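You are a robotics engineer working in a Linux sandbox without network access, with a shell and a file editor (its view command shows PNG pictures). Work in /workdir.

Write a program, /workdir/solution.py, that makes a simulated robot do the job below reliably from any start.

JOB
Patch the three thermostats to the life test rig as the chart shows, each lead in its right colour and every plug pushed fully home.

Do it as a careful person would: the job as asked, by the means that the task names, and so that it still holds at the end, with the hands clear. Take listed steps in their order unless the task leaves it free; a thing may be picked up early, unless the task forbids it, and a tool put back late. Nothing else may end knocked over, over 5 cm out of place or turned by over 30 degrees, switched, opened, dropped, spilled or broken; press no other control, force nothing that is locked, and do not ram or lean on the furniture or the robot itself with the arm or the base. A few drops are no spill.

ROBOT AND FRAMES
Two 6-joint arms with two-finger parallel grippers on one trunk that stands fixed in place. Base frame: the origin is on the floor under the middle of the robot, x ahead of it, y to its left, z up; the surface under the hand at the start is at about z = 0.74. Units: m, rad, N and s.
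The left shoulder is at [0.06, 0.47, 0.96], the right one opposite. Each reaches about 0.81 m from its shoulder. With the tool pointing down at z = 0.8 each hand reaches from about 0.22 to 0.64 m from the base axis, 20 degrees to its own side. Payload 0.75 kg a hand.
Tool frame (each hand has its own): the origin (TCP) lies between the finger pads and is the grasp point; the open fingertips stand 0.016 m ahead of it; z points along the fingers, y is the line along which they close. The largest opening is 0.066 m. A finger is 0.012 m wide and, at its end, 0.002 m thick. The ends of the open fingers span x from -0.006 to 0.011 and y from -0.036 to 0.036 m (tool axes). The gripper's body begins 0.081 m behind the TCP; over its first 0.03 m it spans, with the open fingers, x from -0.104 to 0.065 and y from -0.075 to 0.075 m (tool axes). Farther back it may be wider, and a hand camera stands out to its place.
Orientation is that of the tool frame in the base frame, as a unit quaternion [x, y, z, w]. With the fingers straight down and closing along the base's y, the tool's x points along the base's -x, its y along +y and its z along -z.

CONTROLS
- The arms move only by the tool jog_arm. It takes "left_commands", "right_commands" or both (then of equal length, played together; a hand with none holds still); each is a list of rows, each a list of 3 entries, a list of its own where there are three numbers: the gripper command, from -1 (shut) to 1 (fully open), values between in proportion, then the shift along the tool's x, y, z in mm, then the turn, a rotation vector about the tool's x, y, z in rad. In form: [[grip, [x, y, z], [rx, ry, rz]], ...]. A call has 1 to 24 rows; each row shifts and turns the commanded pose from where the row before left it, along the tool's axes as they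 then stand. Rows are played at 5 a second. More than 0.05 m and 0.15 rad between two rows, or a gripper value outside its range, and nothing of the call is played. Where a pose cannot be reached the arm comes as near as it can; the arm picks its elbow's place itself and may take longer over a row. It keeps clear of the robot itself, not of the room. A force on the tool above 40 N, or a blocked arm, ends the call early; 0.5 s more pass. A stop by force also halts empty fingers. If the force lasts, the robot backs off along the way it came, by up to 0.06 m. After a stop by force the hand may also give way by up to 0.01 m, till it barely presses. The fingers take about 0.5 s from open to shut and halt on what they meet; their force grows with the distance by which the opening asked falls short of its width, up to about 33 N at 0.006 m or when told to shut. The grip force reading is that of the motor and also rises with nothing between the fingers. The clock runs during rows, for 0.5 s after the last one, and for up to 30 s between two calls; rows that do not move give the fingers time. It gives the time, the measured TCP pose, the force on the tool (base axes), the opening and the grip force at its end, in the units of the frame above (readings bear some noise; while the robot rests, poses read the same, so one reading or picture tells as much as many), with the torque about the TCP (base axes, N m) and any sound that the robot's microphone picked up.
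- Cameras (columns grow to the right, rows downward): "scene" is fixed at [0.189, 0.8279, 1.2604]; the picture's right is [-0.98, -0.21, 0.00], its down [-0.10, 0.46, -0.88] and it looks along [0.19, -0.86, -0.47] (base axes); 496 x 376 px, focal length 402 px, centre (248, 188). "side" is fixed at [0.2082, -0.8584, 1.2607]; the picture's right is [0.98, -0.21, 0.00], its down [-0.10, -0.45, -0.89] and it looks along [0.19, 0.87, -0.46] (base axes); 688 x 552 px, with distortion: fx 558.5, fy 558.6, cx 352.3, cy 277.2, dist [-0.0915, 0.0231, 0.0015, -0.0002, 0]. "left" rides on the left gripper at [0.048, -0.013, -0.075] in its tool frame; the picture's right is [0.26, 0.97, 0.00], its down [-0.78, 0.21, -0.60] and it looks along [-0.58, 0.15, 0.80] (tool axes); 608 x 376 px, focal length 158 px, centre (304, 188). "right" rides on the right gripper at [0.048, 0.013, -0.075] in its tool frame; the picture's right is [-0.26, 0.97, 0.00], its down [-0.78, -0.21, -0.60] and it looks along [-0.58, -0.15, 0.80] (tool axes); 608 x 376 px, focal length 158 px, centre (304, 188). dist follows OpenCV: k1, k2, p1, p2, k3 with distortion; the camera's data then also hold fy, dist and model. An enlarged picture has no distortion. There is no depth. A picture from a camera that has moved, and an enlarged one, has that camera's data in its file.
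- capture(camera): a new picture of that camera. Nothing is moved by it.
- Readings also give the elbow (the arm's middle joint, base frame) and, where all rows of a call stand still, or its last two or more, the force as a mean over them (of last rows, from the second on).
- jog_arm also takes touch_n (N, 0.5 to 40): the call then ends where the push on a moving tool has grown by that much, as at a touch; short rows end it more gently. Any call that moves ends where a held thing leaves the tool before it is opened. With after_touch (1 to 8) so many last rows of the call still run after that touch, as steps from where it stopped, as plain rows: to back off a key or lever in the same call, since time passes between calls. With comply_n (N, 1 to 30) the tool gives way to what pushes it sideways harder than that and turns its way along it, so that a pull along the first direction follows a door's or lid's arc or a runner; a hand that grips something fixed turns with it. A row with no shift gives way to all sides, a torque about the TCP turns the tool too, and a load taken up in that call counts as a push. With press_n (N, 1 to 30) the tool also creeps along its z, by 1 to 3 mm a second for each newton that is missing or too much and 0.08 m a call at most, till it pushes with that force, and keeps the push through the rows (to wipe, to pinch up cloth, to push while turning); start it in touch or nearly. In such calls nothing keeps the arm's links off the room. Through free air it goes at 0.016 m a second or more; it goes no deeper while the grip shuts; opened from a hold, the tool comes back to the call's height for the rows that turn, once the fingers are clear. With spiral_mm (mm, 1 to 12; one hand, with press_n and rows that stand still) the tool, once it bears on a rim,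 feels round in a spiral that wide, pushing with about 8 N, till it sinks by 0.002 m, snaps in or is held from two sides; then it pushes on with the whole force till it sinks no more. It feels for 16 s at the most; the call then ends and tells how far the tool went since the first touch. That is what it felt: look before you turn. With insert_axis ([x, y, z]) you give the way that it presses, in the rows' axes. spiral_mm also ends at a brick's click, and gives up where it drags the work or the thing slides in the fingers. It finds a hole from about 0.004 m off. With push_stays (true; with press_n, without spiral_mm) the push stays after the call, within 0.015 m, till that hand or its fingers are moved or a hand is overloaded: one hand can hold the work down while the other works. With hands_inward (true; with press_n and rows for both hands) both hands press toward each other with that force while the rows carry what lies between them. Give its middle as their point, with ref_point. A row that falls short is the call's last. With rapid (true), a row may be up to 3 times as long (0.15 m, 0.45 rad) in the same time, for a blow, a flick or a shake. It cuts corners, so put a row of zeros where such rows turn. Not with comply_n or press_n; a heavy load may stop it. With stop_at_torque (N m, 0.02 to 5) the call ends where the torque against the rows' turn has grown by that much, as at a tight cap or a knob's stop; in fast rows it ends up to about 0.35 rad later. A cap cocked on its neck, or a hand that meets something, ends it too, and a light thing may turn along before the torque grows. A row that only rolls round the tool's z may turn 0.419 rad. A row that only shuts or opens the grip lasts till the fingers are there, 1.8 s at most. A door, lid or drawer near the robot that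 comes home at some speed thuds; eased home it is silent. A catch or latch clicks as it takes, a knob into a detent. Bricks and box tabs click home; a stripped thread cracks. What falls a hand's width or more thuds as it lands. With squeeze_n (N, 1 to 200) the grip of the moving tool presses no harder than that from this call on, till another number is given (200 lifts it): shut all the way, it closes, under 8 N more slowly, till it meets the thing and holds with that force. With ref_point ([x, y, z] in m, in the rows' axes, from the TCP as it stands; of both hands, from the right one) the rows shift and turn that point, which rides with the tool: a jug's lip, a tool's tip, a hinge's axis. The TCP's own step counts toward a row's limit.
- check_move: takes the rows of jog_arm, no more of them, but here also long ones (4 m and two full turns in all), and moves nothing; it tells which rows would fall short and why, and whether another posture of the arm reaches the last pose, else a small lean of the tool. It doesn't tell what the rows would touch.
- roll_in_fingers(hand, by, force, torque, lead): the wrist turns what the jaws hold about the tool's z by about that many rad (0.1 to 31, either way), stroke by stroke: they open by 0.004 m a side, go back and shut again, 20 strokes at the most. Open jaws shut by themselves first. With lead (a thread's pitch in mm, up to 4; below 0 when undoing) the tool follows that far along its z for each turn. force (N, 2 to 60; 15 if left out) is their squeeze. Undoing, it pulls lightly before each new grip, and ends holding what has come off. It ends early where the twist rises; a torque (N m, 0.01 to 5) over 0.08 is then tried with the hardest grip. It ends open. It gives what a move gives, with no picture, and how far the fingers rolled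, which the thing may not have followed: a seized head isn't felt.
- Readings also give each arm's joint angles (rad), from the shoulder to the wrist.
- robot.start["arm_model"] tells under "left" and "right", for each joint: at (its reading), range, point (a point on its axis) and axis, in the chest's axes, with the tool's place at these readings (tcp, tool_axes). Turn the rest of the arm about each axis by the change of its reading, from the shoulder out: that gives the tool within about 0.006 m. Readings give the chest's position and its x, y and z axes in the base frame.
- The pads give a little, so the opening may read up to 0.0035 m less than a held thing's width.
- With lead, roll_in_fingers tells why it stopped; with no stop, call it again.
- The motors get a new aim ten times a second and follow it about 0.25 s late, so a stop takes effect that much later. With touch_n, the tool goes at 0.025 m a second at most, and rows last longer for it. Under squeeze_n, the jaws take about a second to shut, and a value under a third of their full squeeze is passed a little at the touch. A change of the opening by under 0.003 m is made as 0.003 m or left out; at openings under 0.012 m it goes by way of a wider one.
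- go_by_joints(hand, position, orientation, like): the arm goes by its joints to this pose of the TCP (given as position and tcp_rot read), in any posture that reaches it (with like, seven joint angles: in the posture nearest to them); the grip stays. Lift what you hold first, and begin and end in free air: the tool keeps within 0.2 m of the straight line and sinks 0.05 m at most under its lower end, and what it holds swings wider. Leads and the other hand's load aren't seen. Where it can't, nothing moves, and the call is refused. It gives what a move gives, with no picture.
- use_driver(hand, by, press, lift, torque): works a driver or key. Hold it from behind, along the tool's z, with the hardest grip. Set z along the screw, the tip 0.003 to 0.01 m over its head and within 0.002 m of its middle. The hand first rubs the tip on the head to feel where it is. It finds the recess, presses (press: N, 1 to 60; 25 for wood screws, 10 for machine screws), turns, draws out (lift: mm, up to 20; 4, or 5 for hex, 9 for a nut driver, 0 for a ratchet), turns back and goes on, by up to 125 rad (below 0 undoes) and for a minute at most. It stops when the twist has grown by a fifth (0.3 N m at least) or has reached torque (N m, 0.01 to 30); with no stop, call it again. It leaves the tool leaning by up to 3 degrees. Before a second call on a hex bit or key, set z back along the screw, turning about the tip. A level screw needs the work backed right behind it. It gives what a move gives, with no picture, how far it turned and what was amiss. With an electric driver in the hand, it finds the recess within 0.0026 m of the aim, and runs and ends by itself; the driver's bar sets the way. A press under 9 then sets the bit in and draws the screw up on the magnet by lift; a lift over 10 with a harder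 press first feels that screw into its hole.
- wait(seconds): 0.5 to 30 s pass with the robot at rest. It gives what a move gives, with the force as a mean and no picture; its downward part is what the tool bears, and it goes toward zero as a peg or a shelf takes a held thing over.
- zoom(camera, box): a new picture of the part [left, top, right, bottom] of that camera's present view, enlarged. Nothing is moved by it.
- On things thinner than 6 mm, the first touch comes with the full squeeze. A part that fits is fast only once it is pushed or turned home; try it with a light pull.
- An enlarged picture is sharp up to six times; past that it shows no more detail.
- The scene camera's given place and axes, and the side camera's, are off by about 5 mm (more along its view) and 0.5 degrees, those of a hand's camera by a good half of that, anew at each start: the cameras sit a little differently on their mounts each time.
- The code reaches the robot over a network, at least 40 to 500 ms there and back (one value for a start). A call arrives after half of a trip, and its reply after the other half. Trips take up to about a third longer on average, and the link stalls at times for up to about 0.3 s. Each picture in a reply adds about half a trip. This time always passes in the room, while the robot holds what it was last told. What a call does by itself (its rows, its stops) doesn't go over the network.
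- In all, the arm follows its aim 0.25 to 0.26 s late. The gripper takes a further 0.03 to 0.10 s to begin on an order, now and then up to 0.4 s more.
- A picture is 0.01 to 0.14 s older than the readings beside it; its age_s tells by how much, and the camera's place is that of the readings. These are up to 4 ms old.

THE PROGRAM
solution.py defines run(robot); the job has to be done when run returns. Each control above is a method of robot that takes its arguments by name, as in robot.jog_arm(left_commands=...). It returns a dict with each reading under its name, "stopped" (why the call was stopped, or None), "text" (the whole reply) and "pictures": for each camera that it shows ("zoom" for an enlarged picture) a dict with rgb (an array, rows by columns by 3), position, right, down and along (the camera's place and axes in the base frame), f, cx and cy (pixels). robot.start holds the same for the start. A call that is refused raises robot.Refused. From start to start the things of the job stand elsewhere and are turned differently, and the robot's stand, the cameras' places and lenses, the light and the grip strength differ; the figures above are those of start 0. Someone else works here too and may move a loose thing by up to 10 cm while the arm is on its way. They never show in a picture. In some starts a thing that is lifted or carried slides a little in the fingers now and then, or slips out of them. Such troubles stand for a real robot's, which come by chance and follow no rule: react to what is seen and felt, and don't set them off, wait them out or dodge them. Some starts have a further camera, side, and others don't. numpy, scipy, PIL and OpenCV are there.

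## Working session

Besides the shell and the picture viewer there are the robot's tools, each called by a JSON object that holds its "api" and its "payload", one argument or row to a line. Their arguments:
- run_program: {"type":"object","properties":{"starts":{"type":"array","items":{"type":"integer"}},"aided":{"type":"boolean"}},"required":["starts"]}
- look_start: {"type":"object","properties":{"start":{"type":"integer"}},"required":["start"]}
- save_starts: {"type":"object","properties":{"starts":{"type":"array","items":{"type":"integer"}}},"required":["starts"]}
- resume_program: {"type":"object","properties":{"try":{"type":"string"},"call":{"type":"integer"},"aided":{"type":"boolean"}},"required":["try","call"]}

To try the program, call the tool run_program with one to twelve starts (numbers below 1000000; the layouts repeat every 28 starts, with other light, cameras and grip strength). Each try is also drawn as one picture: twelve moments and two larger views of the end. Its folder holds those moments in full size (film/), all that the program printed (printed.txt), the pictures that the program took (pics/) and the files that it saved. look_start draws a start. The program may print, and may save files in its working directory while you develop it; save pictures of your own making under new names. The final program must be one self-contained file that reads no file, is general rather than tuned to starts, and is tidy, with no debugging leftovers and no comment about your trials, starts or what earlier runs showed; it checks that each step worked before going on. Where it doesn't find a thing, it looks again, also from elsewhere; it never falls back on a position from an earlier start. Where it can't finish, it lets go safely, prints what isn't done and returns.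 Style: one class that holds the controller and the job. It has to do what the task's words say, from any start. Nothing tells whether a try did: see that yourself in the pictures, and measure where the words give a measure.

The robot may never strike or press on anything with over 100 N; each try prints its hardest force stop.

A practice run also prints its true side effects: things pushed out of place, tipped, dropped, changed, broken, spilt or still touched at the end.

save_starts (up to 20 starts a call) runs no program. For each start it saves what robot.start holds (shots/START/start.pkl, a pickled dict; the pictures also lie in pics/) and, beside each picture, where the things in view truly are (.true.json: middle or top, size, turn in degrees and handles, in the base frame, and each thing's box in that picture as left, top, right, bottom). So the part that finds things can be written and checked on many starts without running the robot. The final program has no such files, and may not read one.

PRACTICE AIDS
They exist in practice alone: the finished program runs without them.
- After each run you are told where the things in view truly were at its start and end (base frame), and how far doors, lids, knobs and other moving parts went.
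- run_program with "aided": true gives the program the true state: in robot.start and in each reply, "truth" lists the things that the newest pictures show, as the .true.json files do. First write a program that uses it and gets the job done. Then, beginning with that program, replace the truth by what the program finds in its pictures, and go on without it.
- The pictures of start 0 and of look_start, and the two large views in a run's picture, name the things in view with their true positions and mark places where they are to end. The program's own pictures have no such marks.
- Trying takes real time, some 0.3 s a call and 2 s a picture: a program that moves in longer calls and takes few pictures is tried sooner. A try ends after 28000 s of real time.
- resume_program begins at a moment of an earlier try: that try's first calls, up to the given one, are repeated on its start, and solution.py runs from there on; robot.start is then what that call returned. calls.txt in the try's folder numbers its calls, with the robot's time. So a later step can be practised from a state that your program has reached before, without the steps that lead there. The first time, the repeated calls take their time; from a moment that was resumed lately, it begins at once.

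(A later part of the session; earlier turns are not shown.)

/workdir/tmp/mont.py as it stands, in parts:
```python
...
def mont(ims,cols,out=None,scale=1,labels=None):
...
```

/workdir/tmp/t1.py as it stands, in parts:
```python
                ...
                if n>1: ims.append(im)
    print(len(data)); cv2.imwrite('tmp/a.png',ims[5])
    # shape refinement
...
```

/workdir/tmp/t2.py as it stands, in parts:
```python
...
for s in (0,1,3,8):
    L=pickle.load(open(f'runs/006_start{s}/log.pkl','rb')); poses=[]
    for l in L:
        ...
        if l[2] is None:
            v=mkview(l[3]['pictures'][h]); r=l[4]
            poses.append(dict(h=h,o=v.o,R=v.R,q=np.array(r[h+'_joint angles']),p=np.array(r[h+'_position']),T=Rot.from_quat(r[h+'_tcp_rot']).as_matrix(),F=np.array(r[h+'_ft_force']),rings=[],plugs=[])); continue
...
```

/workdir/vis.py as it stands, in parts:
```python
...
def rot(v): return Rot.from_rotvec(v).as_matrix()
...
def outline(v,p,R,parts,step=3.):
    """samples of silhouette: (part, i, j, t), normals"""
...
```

```bash
cd /workdir; cat > tmp/t3.py <<'E'
import sys,pickle,json,warnings; sys.path[:0]=['.','tmp']; warnings.simplefilter('ignore')
from vis import *
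from scipy.optimize import least_squares
np.set_printoptions(precision=2,suppress=True,linewidth=200)
D=pickle.load(open('tmp/obs.pkl','rb'))
KIND=['white']*3+['red','blue','yellow']
def offs(g): return np.array([s*g[2]+a for s in range(3) for a in (0,g[0],2*g[0],2*g[0]+g[1],3*g[0]+g[1],4*g[0]+g[1])])
def sockets(r,g):
    o=offs(g); o=o-o.mean(); return np.array([r[0],r[1],r[3]])+o[:,None]*np.array([np.sin(r[2]),-np.cos(r[2]),0])
def fk(m,q):
    R=np.eye(3);t=np.zeros(3);ax=[];pt=[]
    for j in (0,1,3,4,5,6):
        a=np.array(m['axis'][j]);a=a/np.linalg.norm(a);c=np.array(m['point'][j]); ax.append(R@a);pt.append(R@c+t+[0,0,.96])
        Rj=rot(a*(q[j]-m['at'][j])); t=t+R@(c-Rj@c); R=R@Rj
    return R@np.array(m['tcp'])+t+[0,0,.96],R@np.array(m['tool_axes']).T,np.array(ax),np.array(pt)
G0=[.036,.044,.25]
init={0:[.524,0.0,0,.772],1:[.53,-.03,.1,.772],3:[.51,-.03,0,.772],8:[.55,0.03,-.1,.772]}
def prep(s):
    AM=pickle.load(open(f'shots/{s}/start.pkl','rb'))['arm_model']; S=sockets(init[s],G0)
    for P in D[s]:
        p,R,P['ax'],P['pt']=fk(AM[P['h']],P['q']); P['fkerr']=p-P['p']
        P['obs']=[]
        rs=P['rings']
        if len(rs)>=1:
            best=None
            for dy in np.arange(-.05,.05,.004):
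                for sc in (.9,1,1.1):
                    idx=[];c=0
                    for k,u,X in rs:
                        y=P['o'][1]+(X[1]-P['o'][1])*sc*(.53-P['o'][0])/(X[0]-P['o'][0])+dy
                        d=np.array([abs(S[i,1]-y) if KIND[i%6]==k else 1 for i in range(18)]); idx.append(d.argmin() if d.min()<.012 else -1); c+=min(d.min(),.015)
                    c+=abs(dy)*.05+abs(sc-1)*.02
                    if best is None or c<best[0]: best=(c,idx)
            P['obs']=[(i,r[1]) for i,r in zip(best[1],rs) if i>=0]
def true_cam(P,th,mode):
    ax,pt=P['ax'],P['pt']; dq=th[:6].copy()
    com=P['p']-P['T'][:,2]*.09
    for n,j in enumerate((1,2,3,4,5)):
        dq[j]+=th[12+n]*(np.cross(com-pt[j],[0,0,-1])@ax[j])
    R=np.eye(3);t=np.zeros(3)
    for j in range(6):
        Rj=rot(ax[j]*dq[j]); t=t+R@(pt[j]-Rj@pt[j]); R=R@Rj
    return R@(P['o']+P['T']@th[6:9])+t,R@P['R']@rot(th[9:12]),R@P['p']+t,R
def resP(P,o,R,S):
    X=np.array([S[i] for i,u in P['obs']]+[p for p,u in P['plugs']]).reshape(-1,3); U=np.array([u for i,u in P['obs']]+[u for p,u in P['plugs']]).reshape(-1,2)
    q=(X-o)@R; return ((q[:,:2]/q[:,2:]-U)*q[:,2:]**2/np.linalg.norm(q,axis=1)[:,None]*1000).ravel()
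if __name__=='__main__':
  for s in D:
    prep(s)
    sig=np.tile(np.r_[[.04]*6,[.003]*3,[.006]*3,[.1]*5],2)
    def res(x):
        S=sockets(x[:4],x[4:7]); out=[]
        for P in D[s]:
            th=x[7:24] if P['h']=='left' else x[24:]
            o,R,_,_=true_cam(P,th,0); out.append(resP(P,o,R,S))
        return np.concatenate(out+[x[7:]/sig*.5])
    x=np.r_[init[s],G0,np.zeros(34)]
    for fs in (5,1): x=least_squares(res,x,loss='cauchy',f_scale=fs,x_scale=.01,max_nfev=30).x
    r=res(x); print('start',s,'rig',x[:2]*1e3,np.degrees(x[2]),x[3]*1e3,x[4:7]*1e3,'med res',np.median(abs(r)),np.percentile(abs(r),90))
    for th in (x[7:24],x[24:]): print('  dq',np.degrees(th[:6]),'cam',th[6:9]*1e3,np.degrees(th[9:12]),'sag',np.degrees(th[12:]))
    S=sockets(x[:4],x[4:7])
    if s in(0,1):
      for P in D[s]:
        th=x[7:24] if P['h']=='left' else x[24:]
        o,R,p,dR=true_cam(P,th,0); r=resP(P,o,R,S)
        print('    ',P['h'][0],P['p'],'dp',(p-P['p'])*1e3,'dr',np.degrees(Rot.from_matrix(dR).as_rotvec()),'res',np.round(np.median(abs(r)),2),len(r)//2,'fk',P['fkerr']*1e3)
E
python3 tmp/t3.py
```

```text
start 0 rig [515.45  -0.37] -0.04950143968227516 775.1193955116233 [ 36.07  44.11 250.73] med res 0.24182500055000405 1.17025312092526
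  dq [ 0.35 -0.71  1.16  0.36 -1.4   2.03] cam [-1.62  1.46 -0.67] [0.23 0.31 0.25] sag [ 0.54 -1.85 -0.44 -0.61 -0.17]
  dq [ 0.79 -0.93  1.71  0.24 -2.11  2.57] cam [-0.82 -3.75 -3.77] [ 0.03 -0.1  -0.12] sag [ 0.93 -3.22 -1.95 -3.23  0.17]
     l [0.4  0.27 0.88] dp [-6.37 -2.21 -2.81] dr [-2.18  1.22  0.48] res 0.12 15 fk [-0.4  -0.05 -0.63]
     l [0.4  0.12 0.86] dp [-5.67 -2.86 -1.83] dr [-2.24  0.99  0.29] res 0.28 19 fk [-0.38 -0.5   0.03]
     l [ 0.4  -0.03  0.87] dp [-4.78 -4.89 -0.41] dr [-2.36  0.53  0.05] res 0.43 14 fk [ 0.1  -0.16 -0.55]
     l [0.36 0.12 0.95] dp [-3.51 -4.25  0.51] dr [-2.25  0.05  0.85] res 0.14 33 fk [-0.03 -0.41  0.71]
     l [ 0.41 -0.02  0.85] dp [-1.8  -6.04  1.06] dr [-1.27 -0.35  1.59] res 1.39 14 fk [ 0.58 -0.05  0.43]
     l [0.42 0.12 0.83] dp [-1.42 -4.46  0.7 ] dr [-1.01 -0.63  1.84] res 0.26 10 fk [ 0.27 -0.04  0.43]
     l [0.42 0.12 0.81] dp [-1.44 -4.4   0.93] dr [-1.09 -0.57  1.86] res 0.23 3 fk [ 0.05 -0.09  0.15]
     l [0.42 0.28 0.79] dp [-0.82 -3.4   0.58] dr [-0.73 -0.87  1.94] res 0.45 5 fk [ 0.33 -0.52  0.36]
     l [0.38 0.28 0.84] dp [-0.83 -2.92  1.42] dr [-1.34 -0.64  1.84] res 0.18 17 fk [-0.11 -0.01 -0.27]
     r [ 0.4  -0.27  0.88] dp [-9.69  5.52 -4.12] dr [2.68 1.65 0.09] res 0.11 12 fk [0.29 0.27 0.47]
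     r [ 0.4  -0.13  0.87] dp [-9.3   6.46 -2.97] dr [2.78 1.24 0.35] res 0.49 15 fk [-0.05  0.22 -0.2 ]
     r [0.4  0.03 0.87] dp [-8.75  9.29 -1.01] dr [3.   0.51 0.65] res 0.43 19 fk [ 0.27  0.04 -0.08]
     r [ 0.36 -0.11  0.95] dp [-5.7   8.33  0.74] dr [ 2.99 -0.21 -0.45] res 0.21 30 fk [ 0.49 -0.29 -0.32]
     r [0.41 0.02 0.84] dp [-4.15 10.02  0.01] dr [ 1.63 -0.8  -1.7 ] res 2.94 11 fk [-0.29 -0.11 -0.88]
     r [ 0.42 -0.12  0.84] dp [-2.84  8.06  0.14] dr [ 1.39 -1.04 -1.89] res 0.49 13 fk [0.4  0.55 0.23]
     r [ 0.42 -0.12  0.81] dp [-2.95  7.94  0.34] dr [ 1.43 -0.99 -1.91] res 0.25 7 fk [0.17 0.46 0.02]
     r [ 0.42 -0.28  0.79] dp [-1.42  6.29  0.03] dr [ 0.91 -1.35 -1.96] res 0.97 2 fk [-0.07 -0.36  0.08]
     r [ 0.38 -0.28  0.84] dp [-1.22  5.96  1.69] dr [ 1.78 -1.15 -1.8 ] res 0.29 5 fk [0.09 0.05 0.28]
start 1 rig [514.86 -50.46] 0.02934472117080399 776.1917803289432 [ 36.08  43.89 250.46] med res 0.2564514380524231 0.7921436770762865
  dq [ 2.07  0.04 -0.24 -6.3   0.03  1.06] cam [ 2.21 -2.52 -4.68] [0.51 0.5  0.25] sag [ 0.87 -0.9  -3.09  2.37 -0.04]
  dq [-0.13 -0.71  1.07  1.26 -1.01 -3.35] cam [-0.5  -0.32  0.67] [0.1  0.26 0.04] sag [ 0.58 -1.93 -0.39 -0.37  0.12]
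     l [0.4  0.27 0.87] dp [ -1.3  -23.24   6.89] dr [ 1.49 -2.71 -6.7 ] res 0.16 10 fk [ 0.14  0.05 -0.24]
     l [0.4  0.13 0.86] dp [ -3.56 -22.24   9.73] dr [ 1.18 -4.   -6.04] res 0.29 12 fk [ 0.08 -0.    0.31]
     l [ 0.4  -0.03  0.87] dp [ -6.34 -16.85  12.96] dr [ 1.15 -5.58 -4.12] res 0.31 12 fk [ 0.47  0.51 -0.74]
     l [0.36 0.11 0.94] dp [ 3.48 -9.32  9.35] dr [ 2.19 -5.26 -3.66] res 0.26 17 fk [-0.43  0.12 -0.06]
     l [ 0.41 -0.02  0.86] dp [ 0.47 -0.59 -1.34] dr [ 3.51 -5.17 -0.33] res 7.22 8 fk [ 0.17 -0.1  -0.03]
     l [0.42 0.12 0.83] dp [ 2.88 -0.47 -0.94] dr [ 4.02 -4.06 -3.68] res 0.32 12 fk [-0.02 -0.37  0.57]
     l [0.42 0.12 0.81] dp [ 2.4  -0.91 -1.03] dr [ 3.9  -3.93 -4.  ] res 0.55 10 fk [0.74 0.13 0.18]
     l [0.42 0.28 0.79] dp [ 2.99 -0.07 -0.57] dr [ 3.98 -2.28 -5.34] res 0.24 7 fk [-0.56 -0.03 -0.31]
     l [0.38 0.28 0.84] dp [ 1.35 -3.88  0.51] dr [ 3.52 -2.27 -5.48] res 0.21 13 fk [-0.56 -0.08  0.05]
     r [ 0.4  -0.26  0.87] dp [-4.4  -2.23 -2.66] dr [-1.66  1.21  1.6 ] res 0.28 12 fk [0.06 0.33 0.1 ]
     r [ 0.4  -0.13  0.86] dp [-3.32 -1.53 -2.43] dr [-1.66  1.31  1.83] res 0.26 14 fk [-0.06 -0.26  0.06]
     r [0.4  0.03 0.87] dp [-2.03  0.84 -1.94] dr [-1.59  1.22  2.3 ] res 0.34 20 fk [ 0.11 -0.32 -0.25]
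     r [ 0.36 -0.11  0.95] dp [-2.62  1.53 -0.31] dr [-0.27  0.71  2.77] res 0.2 32 fk [ 0.28 -0.55 -0.29]
     r [0.41 0.02 0.85] dp [-0.8   4.    1.29] dr [1.34 0.44 3.38] res 0.25 13 fk [ 0.07 -0.02  0.23]
     r [ 0.42 -0.12  0.83] dp [-0.97  2.97  1.13] dr [1.48 0.14 2.66] res 0.19 10 fk [0.04 0.02 0.37]
     r [ 0.42 -0.12  0.81] dp [-0.83  2.84  1.23] dr [1.36 0.04 2.61] res 0.23 9 fk [-0.38  0.62  0.47]
     r [ 0.42 -0.28  0.79] dp [-0.77  2.11  0.91] dr [ 1.23 -0.32  2.34] res nan 0 fk [ 0.13  0.52 -0.14]
     r [ 0.38 -0.28  0.84] dp [-0.44  1.21  1.48] dr [ 0.44 -0.81  2.2 ] res 0.12 5 fk [0.05 0.03 0.34]
start 3 rig [514.65 -50.12] -0.08966884046615645 775.8370438716868 [ 36.01  43.97 249.91] med res 0.14146142612018095 0.3877370500770528
  dq [ 0.1   0.02  0.01 -0.1  -0.7   2.06] cam [-2.09 -0.3   0.79] [ 0.08 -0.02 -0.02] sag [ 0.1   0.72 -1.27 -2.99 -0.06]
  dq [-1.82  0.01 -0.06  3.79  1.21 -4.02] cam [-2.76 -0.23  0.52] [-0.31  0.22  0.16] sag [-0.35  0.44  1.57  2.61  0.43]
start 8 rig [564.66  49.94] 0.158164015316459 776.5386728957873 [ 35.97  43.98 249.88] med res 0.12227539566129861 0.3856316457361184
  dq [-0.97  0.14 -0.32  2.54  1.22  1.6 ] cam [-0.06  3.17 -1.02] [ 0.01  0.09 -0.01] sag [-0.07 -0.29  1.84  2.74  0.1 ]
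  dq [ 0.25  0.38 -0.81 -0.62  1.03  0.37] cam [1.7  0.55 2.29] [-0.07  0.27  0.24] sag [-0.35  0.48  2.47  0.71  0.06]
```

```bash
cd /workdir; cat > tmp/t4.py <<'E'
import sys,pickle,json,warnings,glob; sys.path[:0]=['.','tmp']; warnings.simplefilter('ignore')
from vis import *; from t3 import fk
np.set_printoptions(precision=1,suppress=True,linewidth=200,floatmode='fixed')
I=[0,1,3,4,5,6]
def ik(m,q,p,R):
    q=np.array(q,float)
    for i in range(8):
        p0,R0,ax,pt=fk(m,q); J=np.vstack([np.cross(ax,p0-pt).T,ax.T])
        q[I]+=np.linalg.solve(J,np.r_[p-p0,Rot.from_matrix(R@R0.T).as_rotvec()])
    return q,J
for run,s,hs in (('004',0,['left']),('006',1,['left']),('006',8,['right'])):
    st=pickle.load(open(f'shots/{s}/start.pkl','rb')); L=pickle.load(open(f'runs/{run}_start{s}/log.pkl','rb'))
    for h in hs:
        m=st['arm_model'][h]; p=np.array(st[h+'_position']);R=Rot.from_quat(st[h+'_tcp_rot']).as_matrix(); q0=np.array(m['at'])
        for n,l in enumerate([l for l in L if l[0]=='jog' and l[1]==h]):
            for g,d,w in l[2]: p=p+R@np.array(d)/1e3; R=R@rot(w)
            r=l[4]; q,J=ik(m,r[h+'_joint angles'],np.array(r[h+'_position']),Rot.from_quat(r[h+'_tcp_rot']).as_matrix()); qc,_=ik(m,q,p,R)
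            tau=-J.T@np.r_[r[h+'_ft_force'],r[h+'_moment']]
            if run!='004' or n%2==1: print(n,'dq',((q-q0)[I]*1e3),'e',((qc-q)[I]*1e3),'tau',np.round(tau*10,0)); 
            q0=q
    print()
print({t['centre'][2] for f in glob.glob('shots/*/pics/000_scene.true.json') for t in json.load(open(f))['things'] if 'plug' in t['name']})
E
python3 tmp/t4.py
```

```text
1 dq [ 0.1  5.3  7.9 -4.0 -8.7 -8.1] e [ -3.0   5.1   6.5 -17.6  -1.9   7.3] tau [-5.0 14.0 15.0 -5.0  3.0 -2.0]
3 dq [-2.0  6.3 -6.6  3.1  6.1 -3.6] e [ -3.0   4.7  -5.8 -19.0   0.9   7.8] tau [ -6.0  -7.0 -31.0  -4.0 -17.0  -1.0]
5 dq [-2.0  7.1 -8.4 -0.0  1.3 -2.0] e [ -3.5   4.0  -6.6 -18.9   2.5   7.2] tau [ -5.0  -7.0 -34.0  -4.0 -19.0  -1.0]
7 dq [-1.7  4.8 -9.5 -0.0  4.7 -1.6] e [ -3.0   4.5  -6.1 -18.8   1.3   7.6] tau [ -4.0  -6.0 -29.0  -4.0 -16.0  -2.0]
9 dq [-0.9  0.6  4.0  2.6 -2.9 -2.2] e [ -0.3  -6.6   7.9 -18.8  -1.5  10.3] tau [-2.0  9.0 26.0 -2.0 13.0 -1.0]
11 dq [-0.4 -1.9  9.5 -1.8 -3.4 -1.4] e [  2.2 -15.4   7.8 -13.1  -3.1  12.0] tau [ 0.0 -4.0 29.0  0.0 20.0  1.0]
13 dq [ 0.6 -6.0  9.5  0.0 -3.5  0.5] e [  4.7 -15.0   6.7 -13.2  -2.4  12.6] tau [ 3.0  4.0 34.0  2.0 20.0  1.0]
15 dq [-0.5 -1.9  3.1 -0.0 -1.2 -0.5] e [ -4.5 -15.4   6.4 -13.3  -1.8   3.5] tau [-1.0 -5.0 22.0 -2.0 15.0 -1.0]
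17 dq [-5.6 -1.6  2.5 -0.6 -4.9 -5.2] e [ -5.1 -15.4   7.4 -12.7   1.0   2.6] tau [-1.0  1.0 29.0 -2.0 18.0 -2.0]
19 dq [-4.7 -2.1  1.4 -0.3 -1.3 -4.5] e [ -5.4 -16.5   9.4 -12.7   0.0   2.3] tau [-5.0 -5.0 26.0 -4.0 19.0 -1.0]
21 dq [-0.0 -0.2 -0.1 -0.0  0.3  0.0] e [  5.4 -12.6   0.8 -12.8   2.8  13.1] tau [ 2.0 -8.0  3.0  1.0  6.0  1.0]
23 dq [ 3.1  0.5 -1.2  0.3  2.7  4.9] e [  7.2  -9.6  -2.7 -13.1   1.4  13.1] tau [  3.0 -11.0  -4.0   2.0   3.0   1.0]
25 dq [ 3.8 -0.5  0.1  0.3  2.4  3.6] e [  6.4  -5.6  -7.6 -13.4   0.4  14.4] tau [  3.0 -14.0 -19.0   1.0  -6.0   0.0]
27 dq [ 1.0 -0.1 -0.9 -1.8  5.2  2.0] e [  3.9 -12.7  -9.9 -11.8   3.7  11.0] tau [  3.0 -19.0 -13.0   1.0   1.0   0.0]
29 dq [ 0.6 -2.9 -3.5  0.0  6.5  0.6] e [  3.9 -16.2  -7.4 -12.0   2.7  10.9] tau [  2.0 -18.0 -11.0   1.0   1.0   1.0]
31 dq [-0.0 -3.4  0.4  0.3  5.0 -0.1] e [  3.9 -14.5 -11.6 -11.9   5.2  10.8] tau [ -1.0 -20.0 -10.0  -1.0   3.0   1.0]
33 dq [ 0.5 -0.7 -1.0 -1.0 -6.3  1.0] e [  3.0  -6.4  -5.4 -10.8   0.8   9.4] tau [  4.0  -9.0 -10.0   2.0  -4.0   1.0]
35 dq [-0.9  0.8 -0.6  1.5 -6.4 -1.7] e [  3.5  -1.2   0.9 -12.1  -2.5  10.7] tau [-2.0  0.0 -2.0 -0.0 -2.0  1.0]
37 dq [ 0.9  1.9  1.6 -2.8 -7.3  2.4] e [  2.7   4.8   4.2 -10.9  -1.9   9.4] tau [ 3.0  6.0 -1.0  1.0 -4.0  0.0]
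39 dq [   1.7  115.9   37.6   -5.0 -153.0    6.6] e [  4.0   5.3  11.9 -12.3 -10.0  16.6] tau [-4.0 15.0 13.0 -1.0  2.0  1.0]
41 dq [ 0.0  1.4  1.0  3.0 -0.6 -1.6] e [  7.3   3.2   9.6 -14.7  -3.4  18.8] tau [ 3.0 15.0 14.0  2.0  3.0  1.0]
43 dq [-0.3 -0.2  1.3  2.7 -1.3 -2.0] e [  3.8   3.6   6.2 -12.3  -2.7  11.8] tau [-2.0 11.0  8.0  1.0  1.0  1.0]

0 dq [ -231.9  -152.9  1185.5 -1687.0 -1076.3  1279.1] e [ -6.0  10.8   8.1 -14.7   5.8  -2.3] tau [-7.0 19.0 21.0  5.0 -1.0  0.0]
1 dq [ 248.7  293.0 -459.9  407.9  188.8 -294.4] e [ 4.6 10.1 -7.5 -2.1  5.4 -3.5] tau [ 15.0   1.0 -24.0  -6.0 -13.0  -0.0]
2 dq [ 138.4  384.7 -749.4  286.7  258.3 -344.3] e [  5.0   9.3 -13.1   5.3   2.8  -3.2] tau [ 23.0   1.0 -26.0  -4.0 -24.0  -0.0]
3 dq [-152.0 -565.6  542.5  441.9  -65.1 -362.2] e [ -3.3 -21.1  16.0   0.0  -2.5  -8.4] tau [-12.0  -1.0  29.0   2.0  21.0  -1.0]
4 dq [ -105.2   909.2 -1421.5   522.4   678.7  -381.3] e [  -9.7  139.6 -239.2   26.5  122.8  -10.3] tau [  1.0  -2.0 -22.0   0.0 -37.0  -1.0]
5 dq [-190.0 -491.2 1040.8   33.8 -516.8  237.1] e [  0.2  37.9 -70.8  17.0  54.6   1.7] tau [-3.0  4.0 37.0  0.0 27.0  1.0]
6 dq [   2.0   11.7   44.8   -5.6  -72.2 -838.3] e [  5.4  58.7 -70.5  16.9  43.4 -13.7] tau [ 2.0  9.0  2.0  1.0 -3.0 -0.0]
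7 dq [-278.1 -205.5  466.8    6.8 -236.3  112.2] e [  9.6  27.0 -44.4   0.4  36.7  20.0] tau [-3.0 -1.0 32.0  1.0 20.0  2.0]
8 dq [  48.2 -322.5  348.3  -35.1 -308.4 -406.3] e [ 14.2  35.9 -47.1  10.8  36.7  -4.2] tau [-0.0 -1.0 27.0 -1.0 15.0 -1.0]
9 dq [-100.9 -425.4  -20.8   30.0  719.1  354.1] e [ 11.7  55.9 -66.2   1.0  30.7  27.4] tau [ -4.0 -13.0 -16.0  -1.0  -1.0   2.0]

0 dq [  -86.9  -152.8  1150.9 -1696.1 -1037.7  1427.8] e [-4.4  8.9  9.9 -8.9  8.0  5.4] tau [-1.0 15.0 12.0  3.0 -2.0 -0.0]
1 dq [ 247.3  288.6 -455.4  407.6  187.5 -280.7] e [  5.4   7.2 -11.8  14.4  10.6 -16.0] tau [  4.0   5.0 -17.0  -5.0  -8.0  -0.0]
2 dq [ 139.7  390.1 -772.5  310.5  276.4 -375.3] e [ 4.6  4.6 -2.0  1.9 -3.7  3.7] tau [ 18.0  -2.0 -25.0  -5.0 -22.0  -1.0]
3 dq [-152.3 -581.4  579.0  420.0  -89.6 -350.5] e [ -4.0 -15.1   8.8   8.0  -0.5  -4.5] tau [-7.0 -2.0 27.0  3.0 20.0 -1.0]
4 dq [ -106.2   923.6 -1434.8   532.7   682.5  -376.0] e [  -9.1 -132.2  303.5   32.5 -149.6   -6.4] tau [  2.0  -1.0 -10.0   1.0 -17.0  -1.0]
5 dq [-181.7 -502.5 1046.9   28.6 -507.7  244.5] e [ -4.1  43.3 -83.9  27.8  57.0  -4.7] tau [-0.0 -2.0 35.0  1.0 27.0  1.0]
6 dq [   0.4   18.1   28.5   -2.3  -78.9 -849.1] e [ -2.4  64.5 -76.2  28.2  49.7 -18.5] tau [ 3.0 16.0 12.0 -1.0  2.0 -1.0]
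7 dq [-284.0 -203.1  476.2    7.2 -231.9  123.8] e [  4.5  31.2 -48.9  10.3  41.5   4.2] tau [ 2.0 -6.0 25.0  3.0 17.0  2.0]
8 dq [  40.4 -319.4  341.4  -17.7 -302.7 -442.0] e [ 14.7  34.1 -45.5  14.0  34.2  -6.9] tau [-2.0 -4.0 19.0 -1.0 10.0 -0.0]
9 dq [ -96.0 -439.1  -10.0    8.0  706.5  378.6] e [ 14.7  61.9 -69.2   8.0  34.4  24.7] tau [ -1.0 -12.0 -15.0   1.0  -0.0   1.0]

{0.746, 0.747}
```

```bash
cd /workdir; cat > tmp/t5.py <<'E'
import sys,pickle,json,warnings,glob; sys.path[:0]=['.','tmp']; warnings.simplefilter('ignore')
from vis import *; from t3 import fk
np.set_printoptions(precision=2,suppress=True,linewidth=200,floatmode='fixed')
I=[0,1,3,4,5,6]
m=pickle.load(open('shots/0/start.pkl','rb'))['arm_model']['left']
def ik(p,R):
    q=np.array(m['at'])
    for i in range(60):
        p0,R0,ax,pt=fk(m,q); J=np.vstack([np.cross(ax,p0-pt).T,ax.T]); e=np.r_[p-p0,Rot.from_matrix(R@R0.T).as_rotvec()]
        d=np.linalg.solve(J.T@J+1e-4*np.eye(6),J.T@e); q[I]+=d*min(1,.3/abs(d).max())
    return q[I],np.abs(e).max()<1e-3
for x in (.515,.565):
  for y in (.39,.2,.1,.05,0,-.05):
    s=f'x={x} y={y:5.2f} '
    for pi,ro in ((0,0),(20,0),(30,0),(20,15),(20,25),(25,25),(30,30)):
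        R=rot([-np.radians(ro),0,0])@rot([0,-np.radians(pi),0])@np.diag([-1.,1,-1])
        p=np.array([x-.012,y,.776])-R[:,2]*.01; q,ok=ik(p,R)
        s+=f'|{pi},{ro}: '+(f'{q[1]:.2f} {q[2]:.2f} {q[3]:5.2f} {q[4]:.2f}' if ok else ' '*20)
    print(s)
ys=[];
for s in range(28):
    T=[t for t in json.load(open(f'shots/{s}/pics/000_scene.true.json'))['things'] if 'plug' in t['name']]
    c=np.array([t['centre'] for t in T]); print(s,c[:,0].min(),c[:,0].max(),c[:,1].max(),min(t['yaw'] for t in T)+90,max(t['yaw'] for t in T)+90,end=' | ')
E
python3 tmp/t5.py
```

```text
x=0.515 y= 0.39 |0,0: 0.60 1.66  0.00 0.89|20,0: 0.46 1.98 -0.20 0.37|30,0: 0.44 2.12 -0.97 0.14|20,15: 0.46 2.01  0.66 0.36|20,25: 0.49 2.02  1.05 0.48|25,25: 0.48 2.09  1.32 0.41|30,30: 0.49 2.15  1.71 0.47
x=0.515 y= 0.20 |0,0: 0.79 1.28  0.00 1.07|20,0: 0.64 1.62 -0.35 0.62|30,0: 0.61 1.75 -0.75 0.47|20,15: 0.59 1.75  0.10 0.37|20,25: 0.58 1.83  0.76 0.30|25,25: 0.57 1.89  0.98 0.17|30,30: 0.57 1.97  2.18 0.18
x=0.515 y= 0.10 |0,0: 1.03 0.81  0.00 1.31|20,0: 0.83 1.25 -0.33 0.84|30,0: 0.79 1.39 -0.62 0.69|20,15: 0.74 1.46 -0.08 0.52|20,25: 0.71 1.57  0.32 0.34|25,25: 0.69 1.62  0.14 0.22|30,30: 0.69 1.72  0.70 0.03
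x=0.515 y= 0.05 |0,0:                     |20,0: 0.97 0.97 -0.31 0.99|30,0: 0.91 1.14 -0.56 0.82|20,15: 0.84 1.25 -0.12 0.63|20,25: 0.80 1.39  0.16 0.41|25,25: 0.78 1.45 -0.05 0.31|30,30: 0.76 1.55 -0.33 0.12
x=0.515 y= 0.00 |0,0:                     |20,0: 1.21 0.49 -0.29 1.23|30,0: 1.08 0.79 -0.50 1.00|20,15: 0.98 0.98 -0.14 0.77|20,25: 0.91 1.16  0.06 0.52|25,25: 0.89 1.23 -0.13 0.43|30,30: 0.86 1.34 -0.37 0.24
x=0.515 y=-0.05 |0,0:                     |20,0:                     |30,0:                     |20,15: 1.21 0.51 -0.14 1.01|20,25: 1.06 0.86 -0.00 0.68|25,25: 1.03 0.94 -0.16 0.58|30,30: 0.98 1.08 -0.34 0.38
x=0.565 y= 0.39 |0,0: 0.73 1.39  0.00 1.02|20,0: 0.57 1.76 -0.14 0.47|30,0: 0.53 1.91 -0.51 0.21|20,15: 0.57 1.79  0.52 0.46|20,25: 0.60 1.80  0.88 0.55|25,25: 0.58 1.87  1.09 0.45|30,30: 0.58 1.94  1.49 0.47
x=0.565 y= 0.20 |0,0: 0.95 0.95  0.00 1.23|20,0: 0.76 1.39 -0.28 0.72|30,0: 0.71 1.55 -0.61 0.52|20,15: 0.70 1.54  0.13 0.48|20,25: 0.69 1.61  0.61 0.40|25,25: 0.67 1.68  0.69 0.27|30,30: 0.66 1.77  1.51 0.19
x=0.565 y= 0.10 |0,0:                     |20,0: 0.97 0.97 -0.28 0.95|30,0: 0.90 1.16 -0.53 0.75|20,15: 0.86 1.22 -0.02 0.63|20,25: 0.82 1.34  0.31 0.47|25,25: 0.80 1.41  0.20 0.34|30,30: 0.78 1.51  0.44 0.14
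x=0.565 y= 0.05 |0,0:                     |20,0: 1.17 0.57 -0.27 1.16|30,0: 1.05 0.87 -0.48 0.91|20,15: 0.98 0.98 -0.06 0.76|20,25: 0.92 1.14  0.19 0.55|25,25: 0.89 1.22  0.05 0.43|30,30: 0.86 1.34  0.03 0.22
x=0.565 y= 0.00 |0,0:                     |20,0:                     |30,0:                     |20,15: 1.17 0.59 -0.08 0.96|20,25: 1.05 0.87  0.10 0.68|25,25: 1.02 0.96 -0.03 0.56|30,30: 0.97 1.11 -0.12 0.34
x=0.565 y=-0.05 |0,0:                     |20,0:                     |30,0:                     |20,15:                     |20,25: 1.38 0.20  0.04 1.01|25,25: 1.23 0.53 -0.07 0.78|30,30: 1.13 0.79 -0.16 0.51
0 0.387 0.478 0.383 -33.0 -5.0 | 1 0.403 0.459 0.297 -15.0 35.0 | 2 0.39 0.482 0.333 -24.0 6.0 | 3 0.38 0.458 0.297 -4.0 27.0 | 4 0.362 0.489 0.339 -26.0 14.0 | 5 0.42 0.529 0.308 -15.0 24.0 | 6 0.387 0.483 0.324 -35.0 8.0 | 7 0.367 0.487 0.257 -27.0 13.0 | 8 0.422 0.469 0.403 -3.0 24.0 | 9 0.386 0.521 0.262 -21.0 38.0 | 10 0.358 0.458 0.247 -20.0 36.0 | 11 0.375 0.478 0.395 -4.0 39.0 | 12 0.386 0.523 0.24 -26.0 -3.0 | 13 0.368 0.461 0.293 -24.0 -1.0 | 14 0.396 0.537 0.334 -21.0 31.0 | 15 0.373 0.489 0.313 -21.0 20.0 | 16 0.365 0.458 0.309 -23.0 16.0 | 17 0.366 0.456 0.384 -30.0 20.0 | 18 0.371 0.556 0.281 -36.0 10.0 | 19 0.35 0.487 0.252 -26.0 35.0 | 20 0.412 0.537 0.303 -13.0 13.0 | 21 0.418 0.506 0.255 -13.0 4.0 | 22 0.376 0.48 0.317 -22.0 19.0 | 23 0.464 0.532 0.274 -19.0 14.0 | 24 0.378 0.484 0.289 -29.0 -2.0 | 25 0.316 0.43 0.258 -3.0 37.0 | 26 0.441 0.538 0.288 -19.0 36.0 | 27 0.396 0.488 0.303 -32.0 33.0 | 
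```

```bash
mkdir -p /workdir/src; cd /workdir; cat > src/a_head.py <<'E'
"""Patch three thermostats to the life test rig, using the hand cameras."""
from types import SimpleNamespace as Record

import cv2
import numpy as np
from scipy.optimize import least_squares
from scipy.spatial.transform import Rotation

HANDS = ("left", "right")
SIDE = {"left": 1, "right": -1}
COLOURS = ("red", "blue", "yellow")
EX, EY, EZ = np.eye(3)

# The rig: along its front, each station has tabs 1, 2, 3, then LIVE, LOAD, COUNT.
SOCKET_NAMES = ("tab 1", "tab 2", "tab 3", "LIVE", "LOAD", "COUNT")
RING_KINDS = ("white",) * 3 + COLOURS
SOCKET_OFFSETS = np.array([0.25 * station + step - 0.344 for station in range(3)
                           for step in (0, 0.036, 0.072, 0.116, 0.152, 0.188)])
SOCKET_HEIGHT = 0.036
RING_RADIUS = 0.009
BENCH_Z = 0.74

# A plug's frame has its origin where the pin leaves the body, and x along the pin.
PIN_LENGTH = 0.016
BODY_LENGTH = 0.030
PLUG_REAR = 0.038
HALF_WIDTH = 0.006

JOINTS = [0, 1, 3, 4, 5, 6]
FULL_OPENING = 0.066
FINGER_END = 0.016


def rot(vector):
    """Rotation matrices of one or many rotation vectors."""
    return Rotation.from_rotvec(vector).as_matrix()


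def rotvec(matrix):
    return Rotation.from_matrix(matrix).as_rotvec()


def norm(vector):
    return np.linalg.norm(vector, axis=-1)


def tool_axes(yaw=0.0, pitch=0.0, roll=0.0):
    """Tool axes with the fingers down, pitched forward, rolled and turned (degrees)."""
    yaw, pitch, roll = np.radians([yaw, pitch, roll])
    return rot(yaw * EZ) @ rot(roll * EX) @ rot(-pitch * EY) @ np.diag([-1.0, 1.0, -1.0])


def project(view, points):
    local = (np.asarray(points) - view.origin) @ view.axes
    return local[..., :2] / np.maximum(local[..., 2:], 1e-3) * view.f + view.centre


def sight_lines(view, pixels):
    """Directions of pixels in the camera's own axes."""
    flat = (np.asarray(pixels, float) - view.centre) / view.f
    return np.concatenate([flat, np.ones(flat.shape[:-1] + (1,))], -1)


def on_plane(view, pixels, point, normal):
    rays = sight_lines(view, pixels) @ view.axes.T
    return view.origin + rays * ((point - view.origin) @ normal / (rays @ normal))[..., None]


def sample(image, pixels):
    """Image values at an array of pixel positions; zero outside the image."""
    grid = pixels.reshape(-1, pixels.shape[-2], 2).astype(np.float32)
    values = cv2.remap(image, grid[..., 0], grid[..., 1], cv2.INTER_LINEAR)
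    return values.reshape(pixels.shape[:-1] + image.shape[2:])


def in_picture(view, pixels, margin=1.0):
    rows, columns = view.image.shape[:2]
    return ((pixels >= margin) & (pixels <= [columns - 1 - margin, rows - 1 - margin])).all(-1)


def tint(rgb, colour):
    """How purely pixels show a lead colour, whatever their brightness: 0 to 1."""
    r, g, b = rgb[..., 0], rgb[..., 1], rgb[..., 2]
    if colour == "red":
        other = np.maximum(g, b)
        value = (r - other) / (r + other + 12) / 0.6
    elif colour == "blue":
        value = (b - r) / (b + r + 12) / 0.6
    else:
        value = np.minimum((g - b) / (g + b + 12) / 0.7, (r - 0.6 * g) / (r + g + 12) / 0.18)
    return np.clip(value, 0, 1)


def plug_parts():
    """Corner points of a plug's three convex parts: body, boot and pin."""
    def octagon(x, half):
        return [(x, a * p, b * q) for a in (1, -1) for b in (1, -1)
                for p, q in ((half, half - 1.5), (half - 1.5, half))]

    def circle(x, radius):
        return [(x, radius * np.cos(t), radius * np.sin(t)) for t in np.arange(24) * np.pi / 12]

    body = octagon(0, 4.3) + octagon(-1.7, 6) + octagon(-28.3, 6) + octagon(-30, 4.3)
    boot = circle(-30, 4) + circle(-36.5, 4) + circle(-38, 2.5)
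    pin = circle(0, 1.8) + circle(14.9, 1.8) + circle(15.5, 1.2)
    return [np.array(part) / 1000 for part in (body, boot, pin)]


PLUG_PARTS = plug_parts()


def plug_outline(view, origin, axes, spacing=3.0):
    """Points on a plug's silhouette (plug frame), their picture normals, and which are pin."""
    pixels = [project(view, part @ axes.T + origin).astype(np.float32) for part in PLUG_PARTS]
    hulls = [cv2.convexHull(part, returnPoints=False)[:, 0] for part in pixels]
    points, normals, is_pin = [], [], []
    for k, (part, flat, hull) in enumerate(zip(PLUG_PARTS, pixels, hulls)):
        ahead = np.roll(hull, -1)
        sides = flat[ahead] - flat[hull]
        ends = np.r_[0, np.cumsum(norm(sides))]
        for along in np.arange(spacing / 2, min(ends[-1], 2000), spacing):
            side = np.searchsorted(ends, along) - 1
            length = ends[side + 1] - ends[side]
            t = (along - ends[side]) / length
            pixel = flat[hull[side]] + t * sides[side]
            normal = sides[side, ::-1] * [1, -1] / length
            normal *= np.sign((pixel - flat.mean(0)) @ normal)
            outside = tuple(map(float, pixel + normal))
            if all(cv2.pointPolygonTest(pixels[o][hulls[o]], outside, True) < -1
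                   for o in range(3) if o != k):
                points.append(part[hull[side]] * (1 - t) + part[ahead[side]] * t)
                normals.append(normal)
                is_pin.append(k == 2)
    return np.array(points), np.array(normals), np.array(is_pin, bool)


def plug_edges(view, pixels, normals, is_pin, colour, reach):
    """Distance along each normal to the plug's edge in the picture, and where one was found."""
    steps = np.arange(-reach - 3, reach + 3.01, 0.5)
    lines = pixels[:, None] + normals[:, None] * steps[None, :, None]
    rgb = sample(view.image, lines)
    coloured = tint(rgb, colour)
    steel = np.minimum(rgb[..., 0], 1.2 * rgb[..., 2]) * (1 - coloured)
    steel /= max(np.percentile(steel[is_pin], 85) if is_pin.any() else 0, 20)
    inside = np.where(is_pin[:, None], steel, coloured)
    drop = inside[:, :-8] - inside[:, 8:]
    contrast = norm(np.sqrt(rgb[:, 2:-6] + 4) - np.sqrt(rgb[:, 6:-2] + 4))
    steps = steps[4:-4]
    best = (drop * contrast * np.exp(-0.5 * (steps / reach) ** 2)).argmax(1)
    near = np.abs(np.arange(len(steps)) - best[:, None]) <= 3
    weight = norm(rgb[:, 3:-5] - rgb[:, 5:-3]) ** 2 * near + 1e-9
    found = (in_picture(view, lines).all(1) & (drop[np.arange(len(best)), best] > 0.25)
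             & (best > 0) & (best < len(steps) - 1))
    return weight @ steps / weight.sum(1), found


def fit_plug(view, origin, axes, colour, spread, reaches=(8, 5, 3, 3)):
    """Fit a plug's pose to its outline. spread: prior shift and turn along the plug's axes."""
    def pose(x):
        return origin + axes @ x[:3], axes @ rot(x[3:])

    def misses(x):
        at, turned = pose(x)
        return ((project(view, points @ turned.T + at) - edges) * normals).sum(1)

    x, prior = np.zeros(6), np.asarray(spread, float) ** -2
    for reach in reaches:
        at, turned = pose(x)
        points, normals, is_pin = plug_outline(view, at, turned)
        if len(points) < 15:
            return None
        pixels = project(view, points @ turned.T + at)
        shift, found = plug_edges(view, pixels, normals, is_pin, colour, reach)
        edges = pixels + normals * shift[:, None]
        if found.sum() < 12:
            return None
        for _ in range(3):
            miss = misses(x)
            slope = np.array([misses(x + step) - miss for step in np.eye(6) * 1e-5]).T / 1e-5
            weight = found * np.where(is_pin, 0.4, 1) / (1 + (4 * miss / reach) ** 2) * (3 / reach) ** 2
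            x -= np.linalg.solve(slope.T @ (slope * weight[:, None]) + np.diag(prior),
                                 slope.T @ (weight * miss) + prior * x)
    close = found & (np.abs(misses(x)) < 1.3)
    at, turned = pose(x)
    return Record(colour=colour, origin=at, axes=turned, body_share=close[~is_pin].mean(),
                  pin_share=close[is_pin].mean() if is_pin.any() else 0.0)


def fit_ring(view, centre, axes, roundness=0.0005):
    """Fit the rim of a socket's ring near centre, in the plane of axes' y and z."""
    angles = np.arange(72) * np.pi / 36
    cos, sin = np.cos(angles), np.sin(angles)
    spokes = cos[:, None] * axes[:, 1] + sin[:, None] * axes[:, 2]
    basis = np.c_[np.ones(72), cos, sin, np.cos(2 * angles), np.sin(2 * angles)]
    prior = np.array([0.002, 0.01, 0.01, roundness, roundness]) ** -2.0
    radii = np.arange(0.0045, 0.0135, 0.0001)
    for tolerance in (0.0008, 0.0004, 0.0002):
        lines = project(view, centre + spokes[:, None] * radii[None, :, None])
        rgb = sample(view.image, lines)
        inner = rgb[:, 3:15].mean(1)
        paint = np.median(inner[norm(inner) >= np.percentile(norm(inner), 55)], 0)
        step = norm(rgb[:, 6:] - rgb[:, :-6])
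        likeness = norm(np.sqrt(rgb + 4) - np.sqrt(paint + 4))
        score = step * (np.roll(likeness, 5, 1)[:, :-6] < 2.5) * (likeness[:, 6:] > likeness[:, :-6])
        score[:, :8] = 0
        best = score.argmax(1)
        weight = step ** 2 * (np.abs(np.arange(step.shape[1]) - best[:, None]) <= 6) + 1e-9
        rim = weight @ radii[3:-3] / weight.sum(1) - RING_RADIUS
        found = (score.max(1) > 12) & in_picture(view, lines[np.arange(72), best + 6])
        if found.sum() < 14:
            return None
        x = np.zeros(5)
        for scale in (0.002, 0.001, tolerance, tolerance, tolerance):
            weight = found / (1 + ((rim - basis @ x) / scale) ** 2) ** 2 / 0.0003 ** 2
            x = np.linalg.solve(basis.T @ (basis * weight[:, None]) + np.diag(prior), basis.T @ (weight * rim))
        centre = centre + axes[:, 1:] @ x[1:3]
    close = found & (np.abs(rim - basis @ x) < 0.0003)
    purity = {colour: tint(paint, colour) for colour in COLOURS}
    kind = max(purity, key=purity.get)
    if purity[kind] < 0.55:
        kind = "white" if paint.min() > 0.45 * paint.max() else None
    return Record(centre=centre, radius=RING_RADIUS + x[0], kind=kind, share=close.mean(),
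                  lopsided=norm(basis[close, 1:3].mean(0)) if close.any() else 1.0)


def find_rings(view, point, axes):
    """All whole socket rings that a view shows near the rig's front plane."""
    cell = 0.0007
    across = np.arange(-0.32, 0.32, cell) + (view.origin - point) @ axes[:, 1]
    up = np.arange(-0.08, 0.06, cell)
    grid = point + across[None, :, None] * axes[:, 1] + up[:, None, None] * axes[:, 2]
    bright = np.log(sample(view.image, project(view, grid)).max(2) + 12)
    circle = np.zeros((17, 17), np.uint8)
    cv2.circle(circle, (8, 8), 8, 1)
    score = cv2.erode(bright, circle) - cv2.blur(bright, (3, 3))
    peaks = np.argwhere((score > 0.35) & (score == cv2.dilate(score, np.ones((15, 15)))))
    rings = [fit_ring(view, grid[row, column], axes) for row, column in peaks[:60]]
    return [ring for ring in rings
            if ring and ring.kind and ring.share > 0.7 and abs(ring.radius / RING_RADIUS - 1) < 0.3]
E
cat > tmp/t6.py <<'E'
import sys,pickle,time; sys.path[:0]=['.','tmp','src']
from a_head import *; from mont import mont
def mk(p): return Record(image=cv2.GaussianBlur(p['rgb'].astype(np.float32),(0,0),.8),f=p['f'],centre=np.array([p['cx'],p['cy']])-.5,origin=np.array(p['position']),axes=np.array([p['right'],p['down'],p['along']]).T)
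if __name__=='__main__':
  ims=[];t0=time.time();n=0
  for s in (0,1,3,8):
    L=pickle.load(open(f'runs/006_start{s}/log.pkl','rb')); cnt=[]
    for l in [l for l in L if l[0]=='cap' and l[2] is not None]:
        p=l[3]['pictures']['zoom']; v=mk(p); rs=find_rings(v,np.array([.54,0,.776]),np.eye(3)); n+=1
        im=p['rgb'][...,::-1].copy(); cnt.append(len(rs))
        for r in rs:
            t=np.linspace(0,6.3,30); u=project(v,r.centre+r.radius*(np.cos(t)[:,None]*EY+np.sin(t)[:,None]*EZ)); cv2.polylines(im,[u.round().astype(np.int32)],True,(0,255,0),1); cv2.putText(im,r.kind[0]+'%d'%(r.share*100),tuple(u[7].astype(int)),0,.5,(255,0,255),2)
        if len(cnt) in (2,10,16): ims.append(im)
    print(s,cnt)
  print((time.time()-t0)/n); mont(ims,3,'tmp/a.png',.8)
E
python3 tmp/t6.py
```

```text
0 [6, 5, 0, 9, 5, 0, 7, 5, 0, 11, 5, 0, 6, 0, 0, 0, 4, 0, 1, 0, 3, 0, 0, 0, 3, 0, 0, 0, 1, 0, 0, 0, 5, 6, 0, 6, 9, 0, 6, 7, 0, 6, 11, 0, 5, 6, 0, 0, 0, 5, 0, 0, 2, 3, 0, 0, 0, 3, 0, 0, 0, 3, 0, 0, 0, 5]
1 [6, 6, 0, 8, 6, 2, 7, 5, 4, 7, 5, 0, 0, 0, 0, 0, 4, 0, 1, 0, 2, 0, 0, 0, 4, 0, 0, 0, 3, 0, 0, 0, 5, 7, 1, 6, 8, 0, 6, 7, 1, 5, 11, 0, 5, 6, 0, 0, 0, 3, 0, 0, 1, 3, 0, 0, 0, 5, 0, 0, 0, 1, 0, 0, 0, 5]
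3 [5, 5, 0, 8, 5, 0, 8, 5, 0, 10, 4, 0, 6, 0, 0, 0, 4, 0, 0, 0, 4, 0, 0, 0, 4, 0, 0, 0, 1, 0, 0, 0, 5, 6, 1, 5, 8, 0, 4, 7, 1, 5, 12, 0, 4, 8, 0, 0, 0, 4, 0, 0, 1, 3, 0, 0, 0, 4, 0, 0, 0, 1, 0, 0, 0, 5]
8 [7, 5, 0, 9, 6, 0, 9, 6, 0, 7, 5, 0, 6, 0, 0, 0, 5, 0, 0, 0, 1, 0, 0, 0, 0, 0, 0, 0, 0, 0, 0, 0, 7, 6, 0, 6, 9, 0, 6, 9, 0, 6, 10, 0, 6, 9, 0, 0, 0, 5, 0, 0, 0, 2, 0, 0, 0, 0, 0, 0, 0, 0, 0, 0, 0, 6]
0.02799729054624384
```

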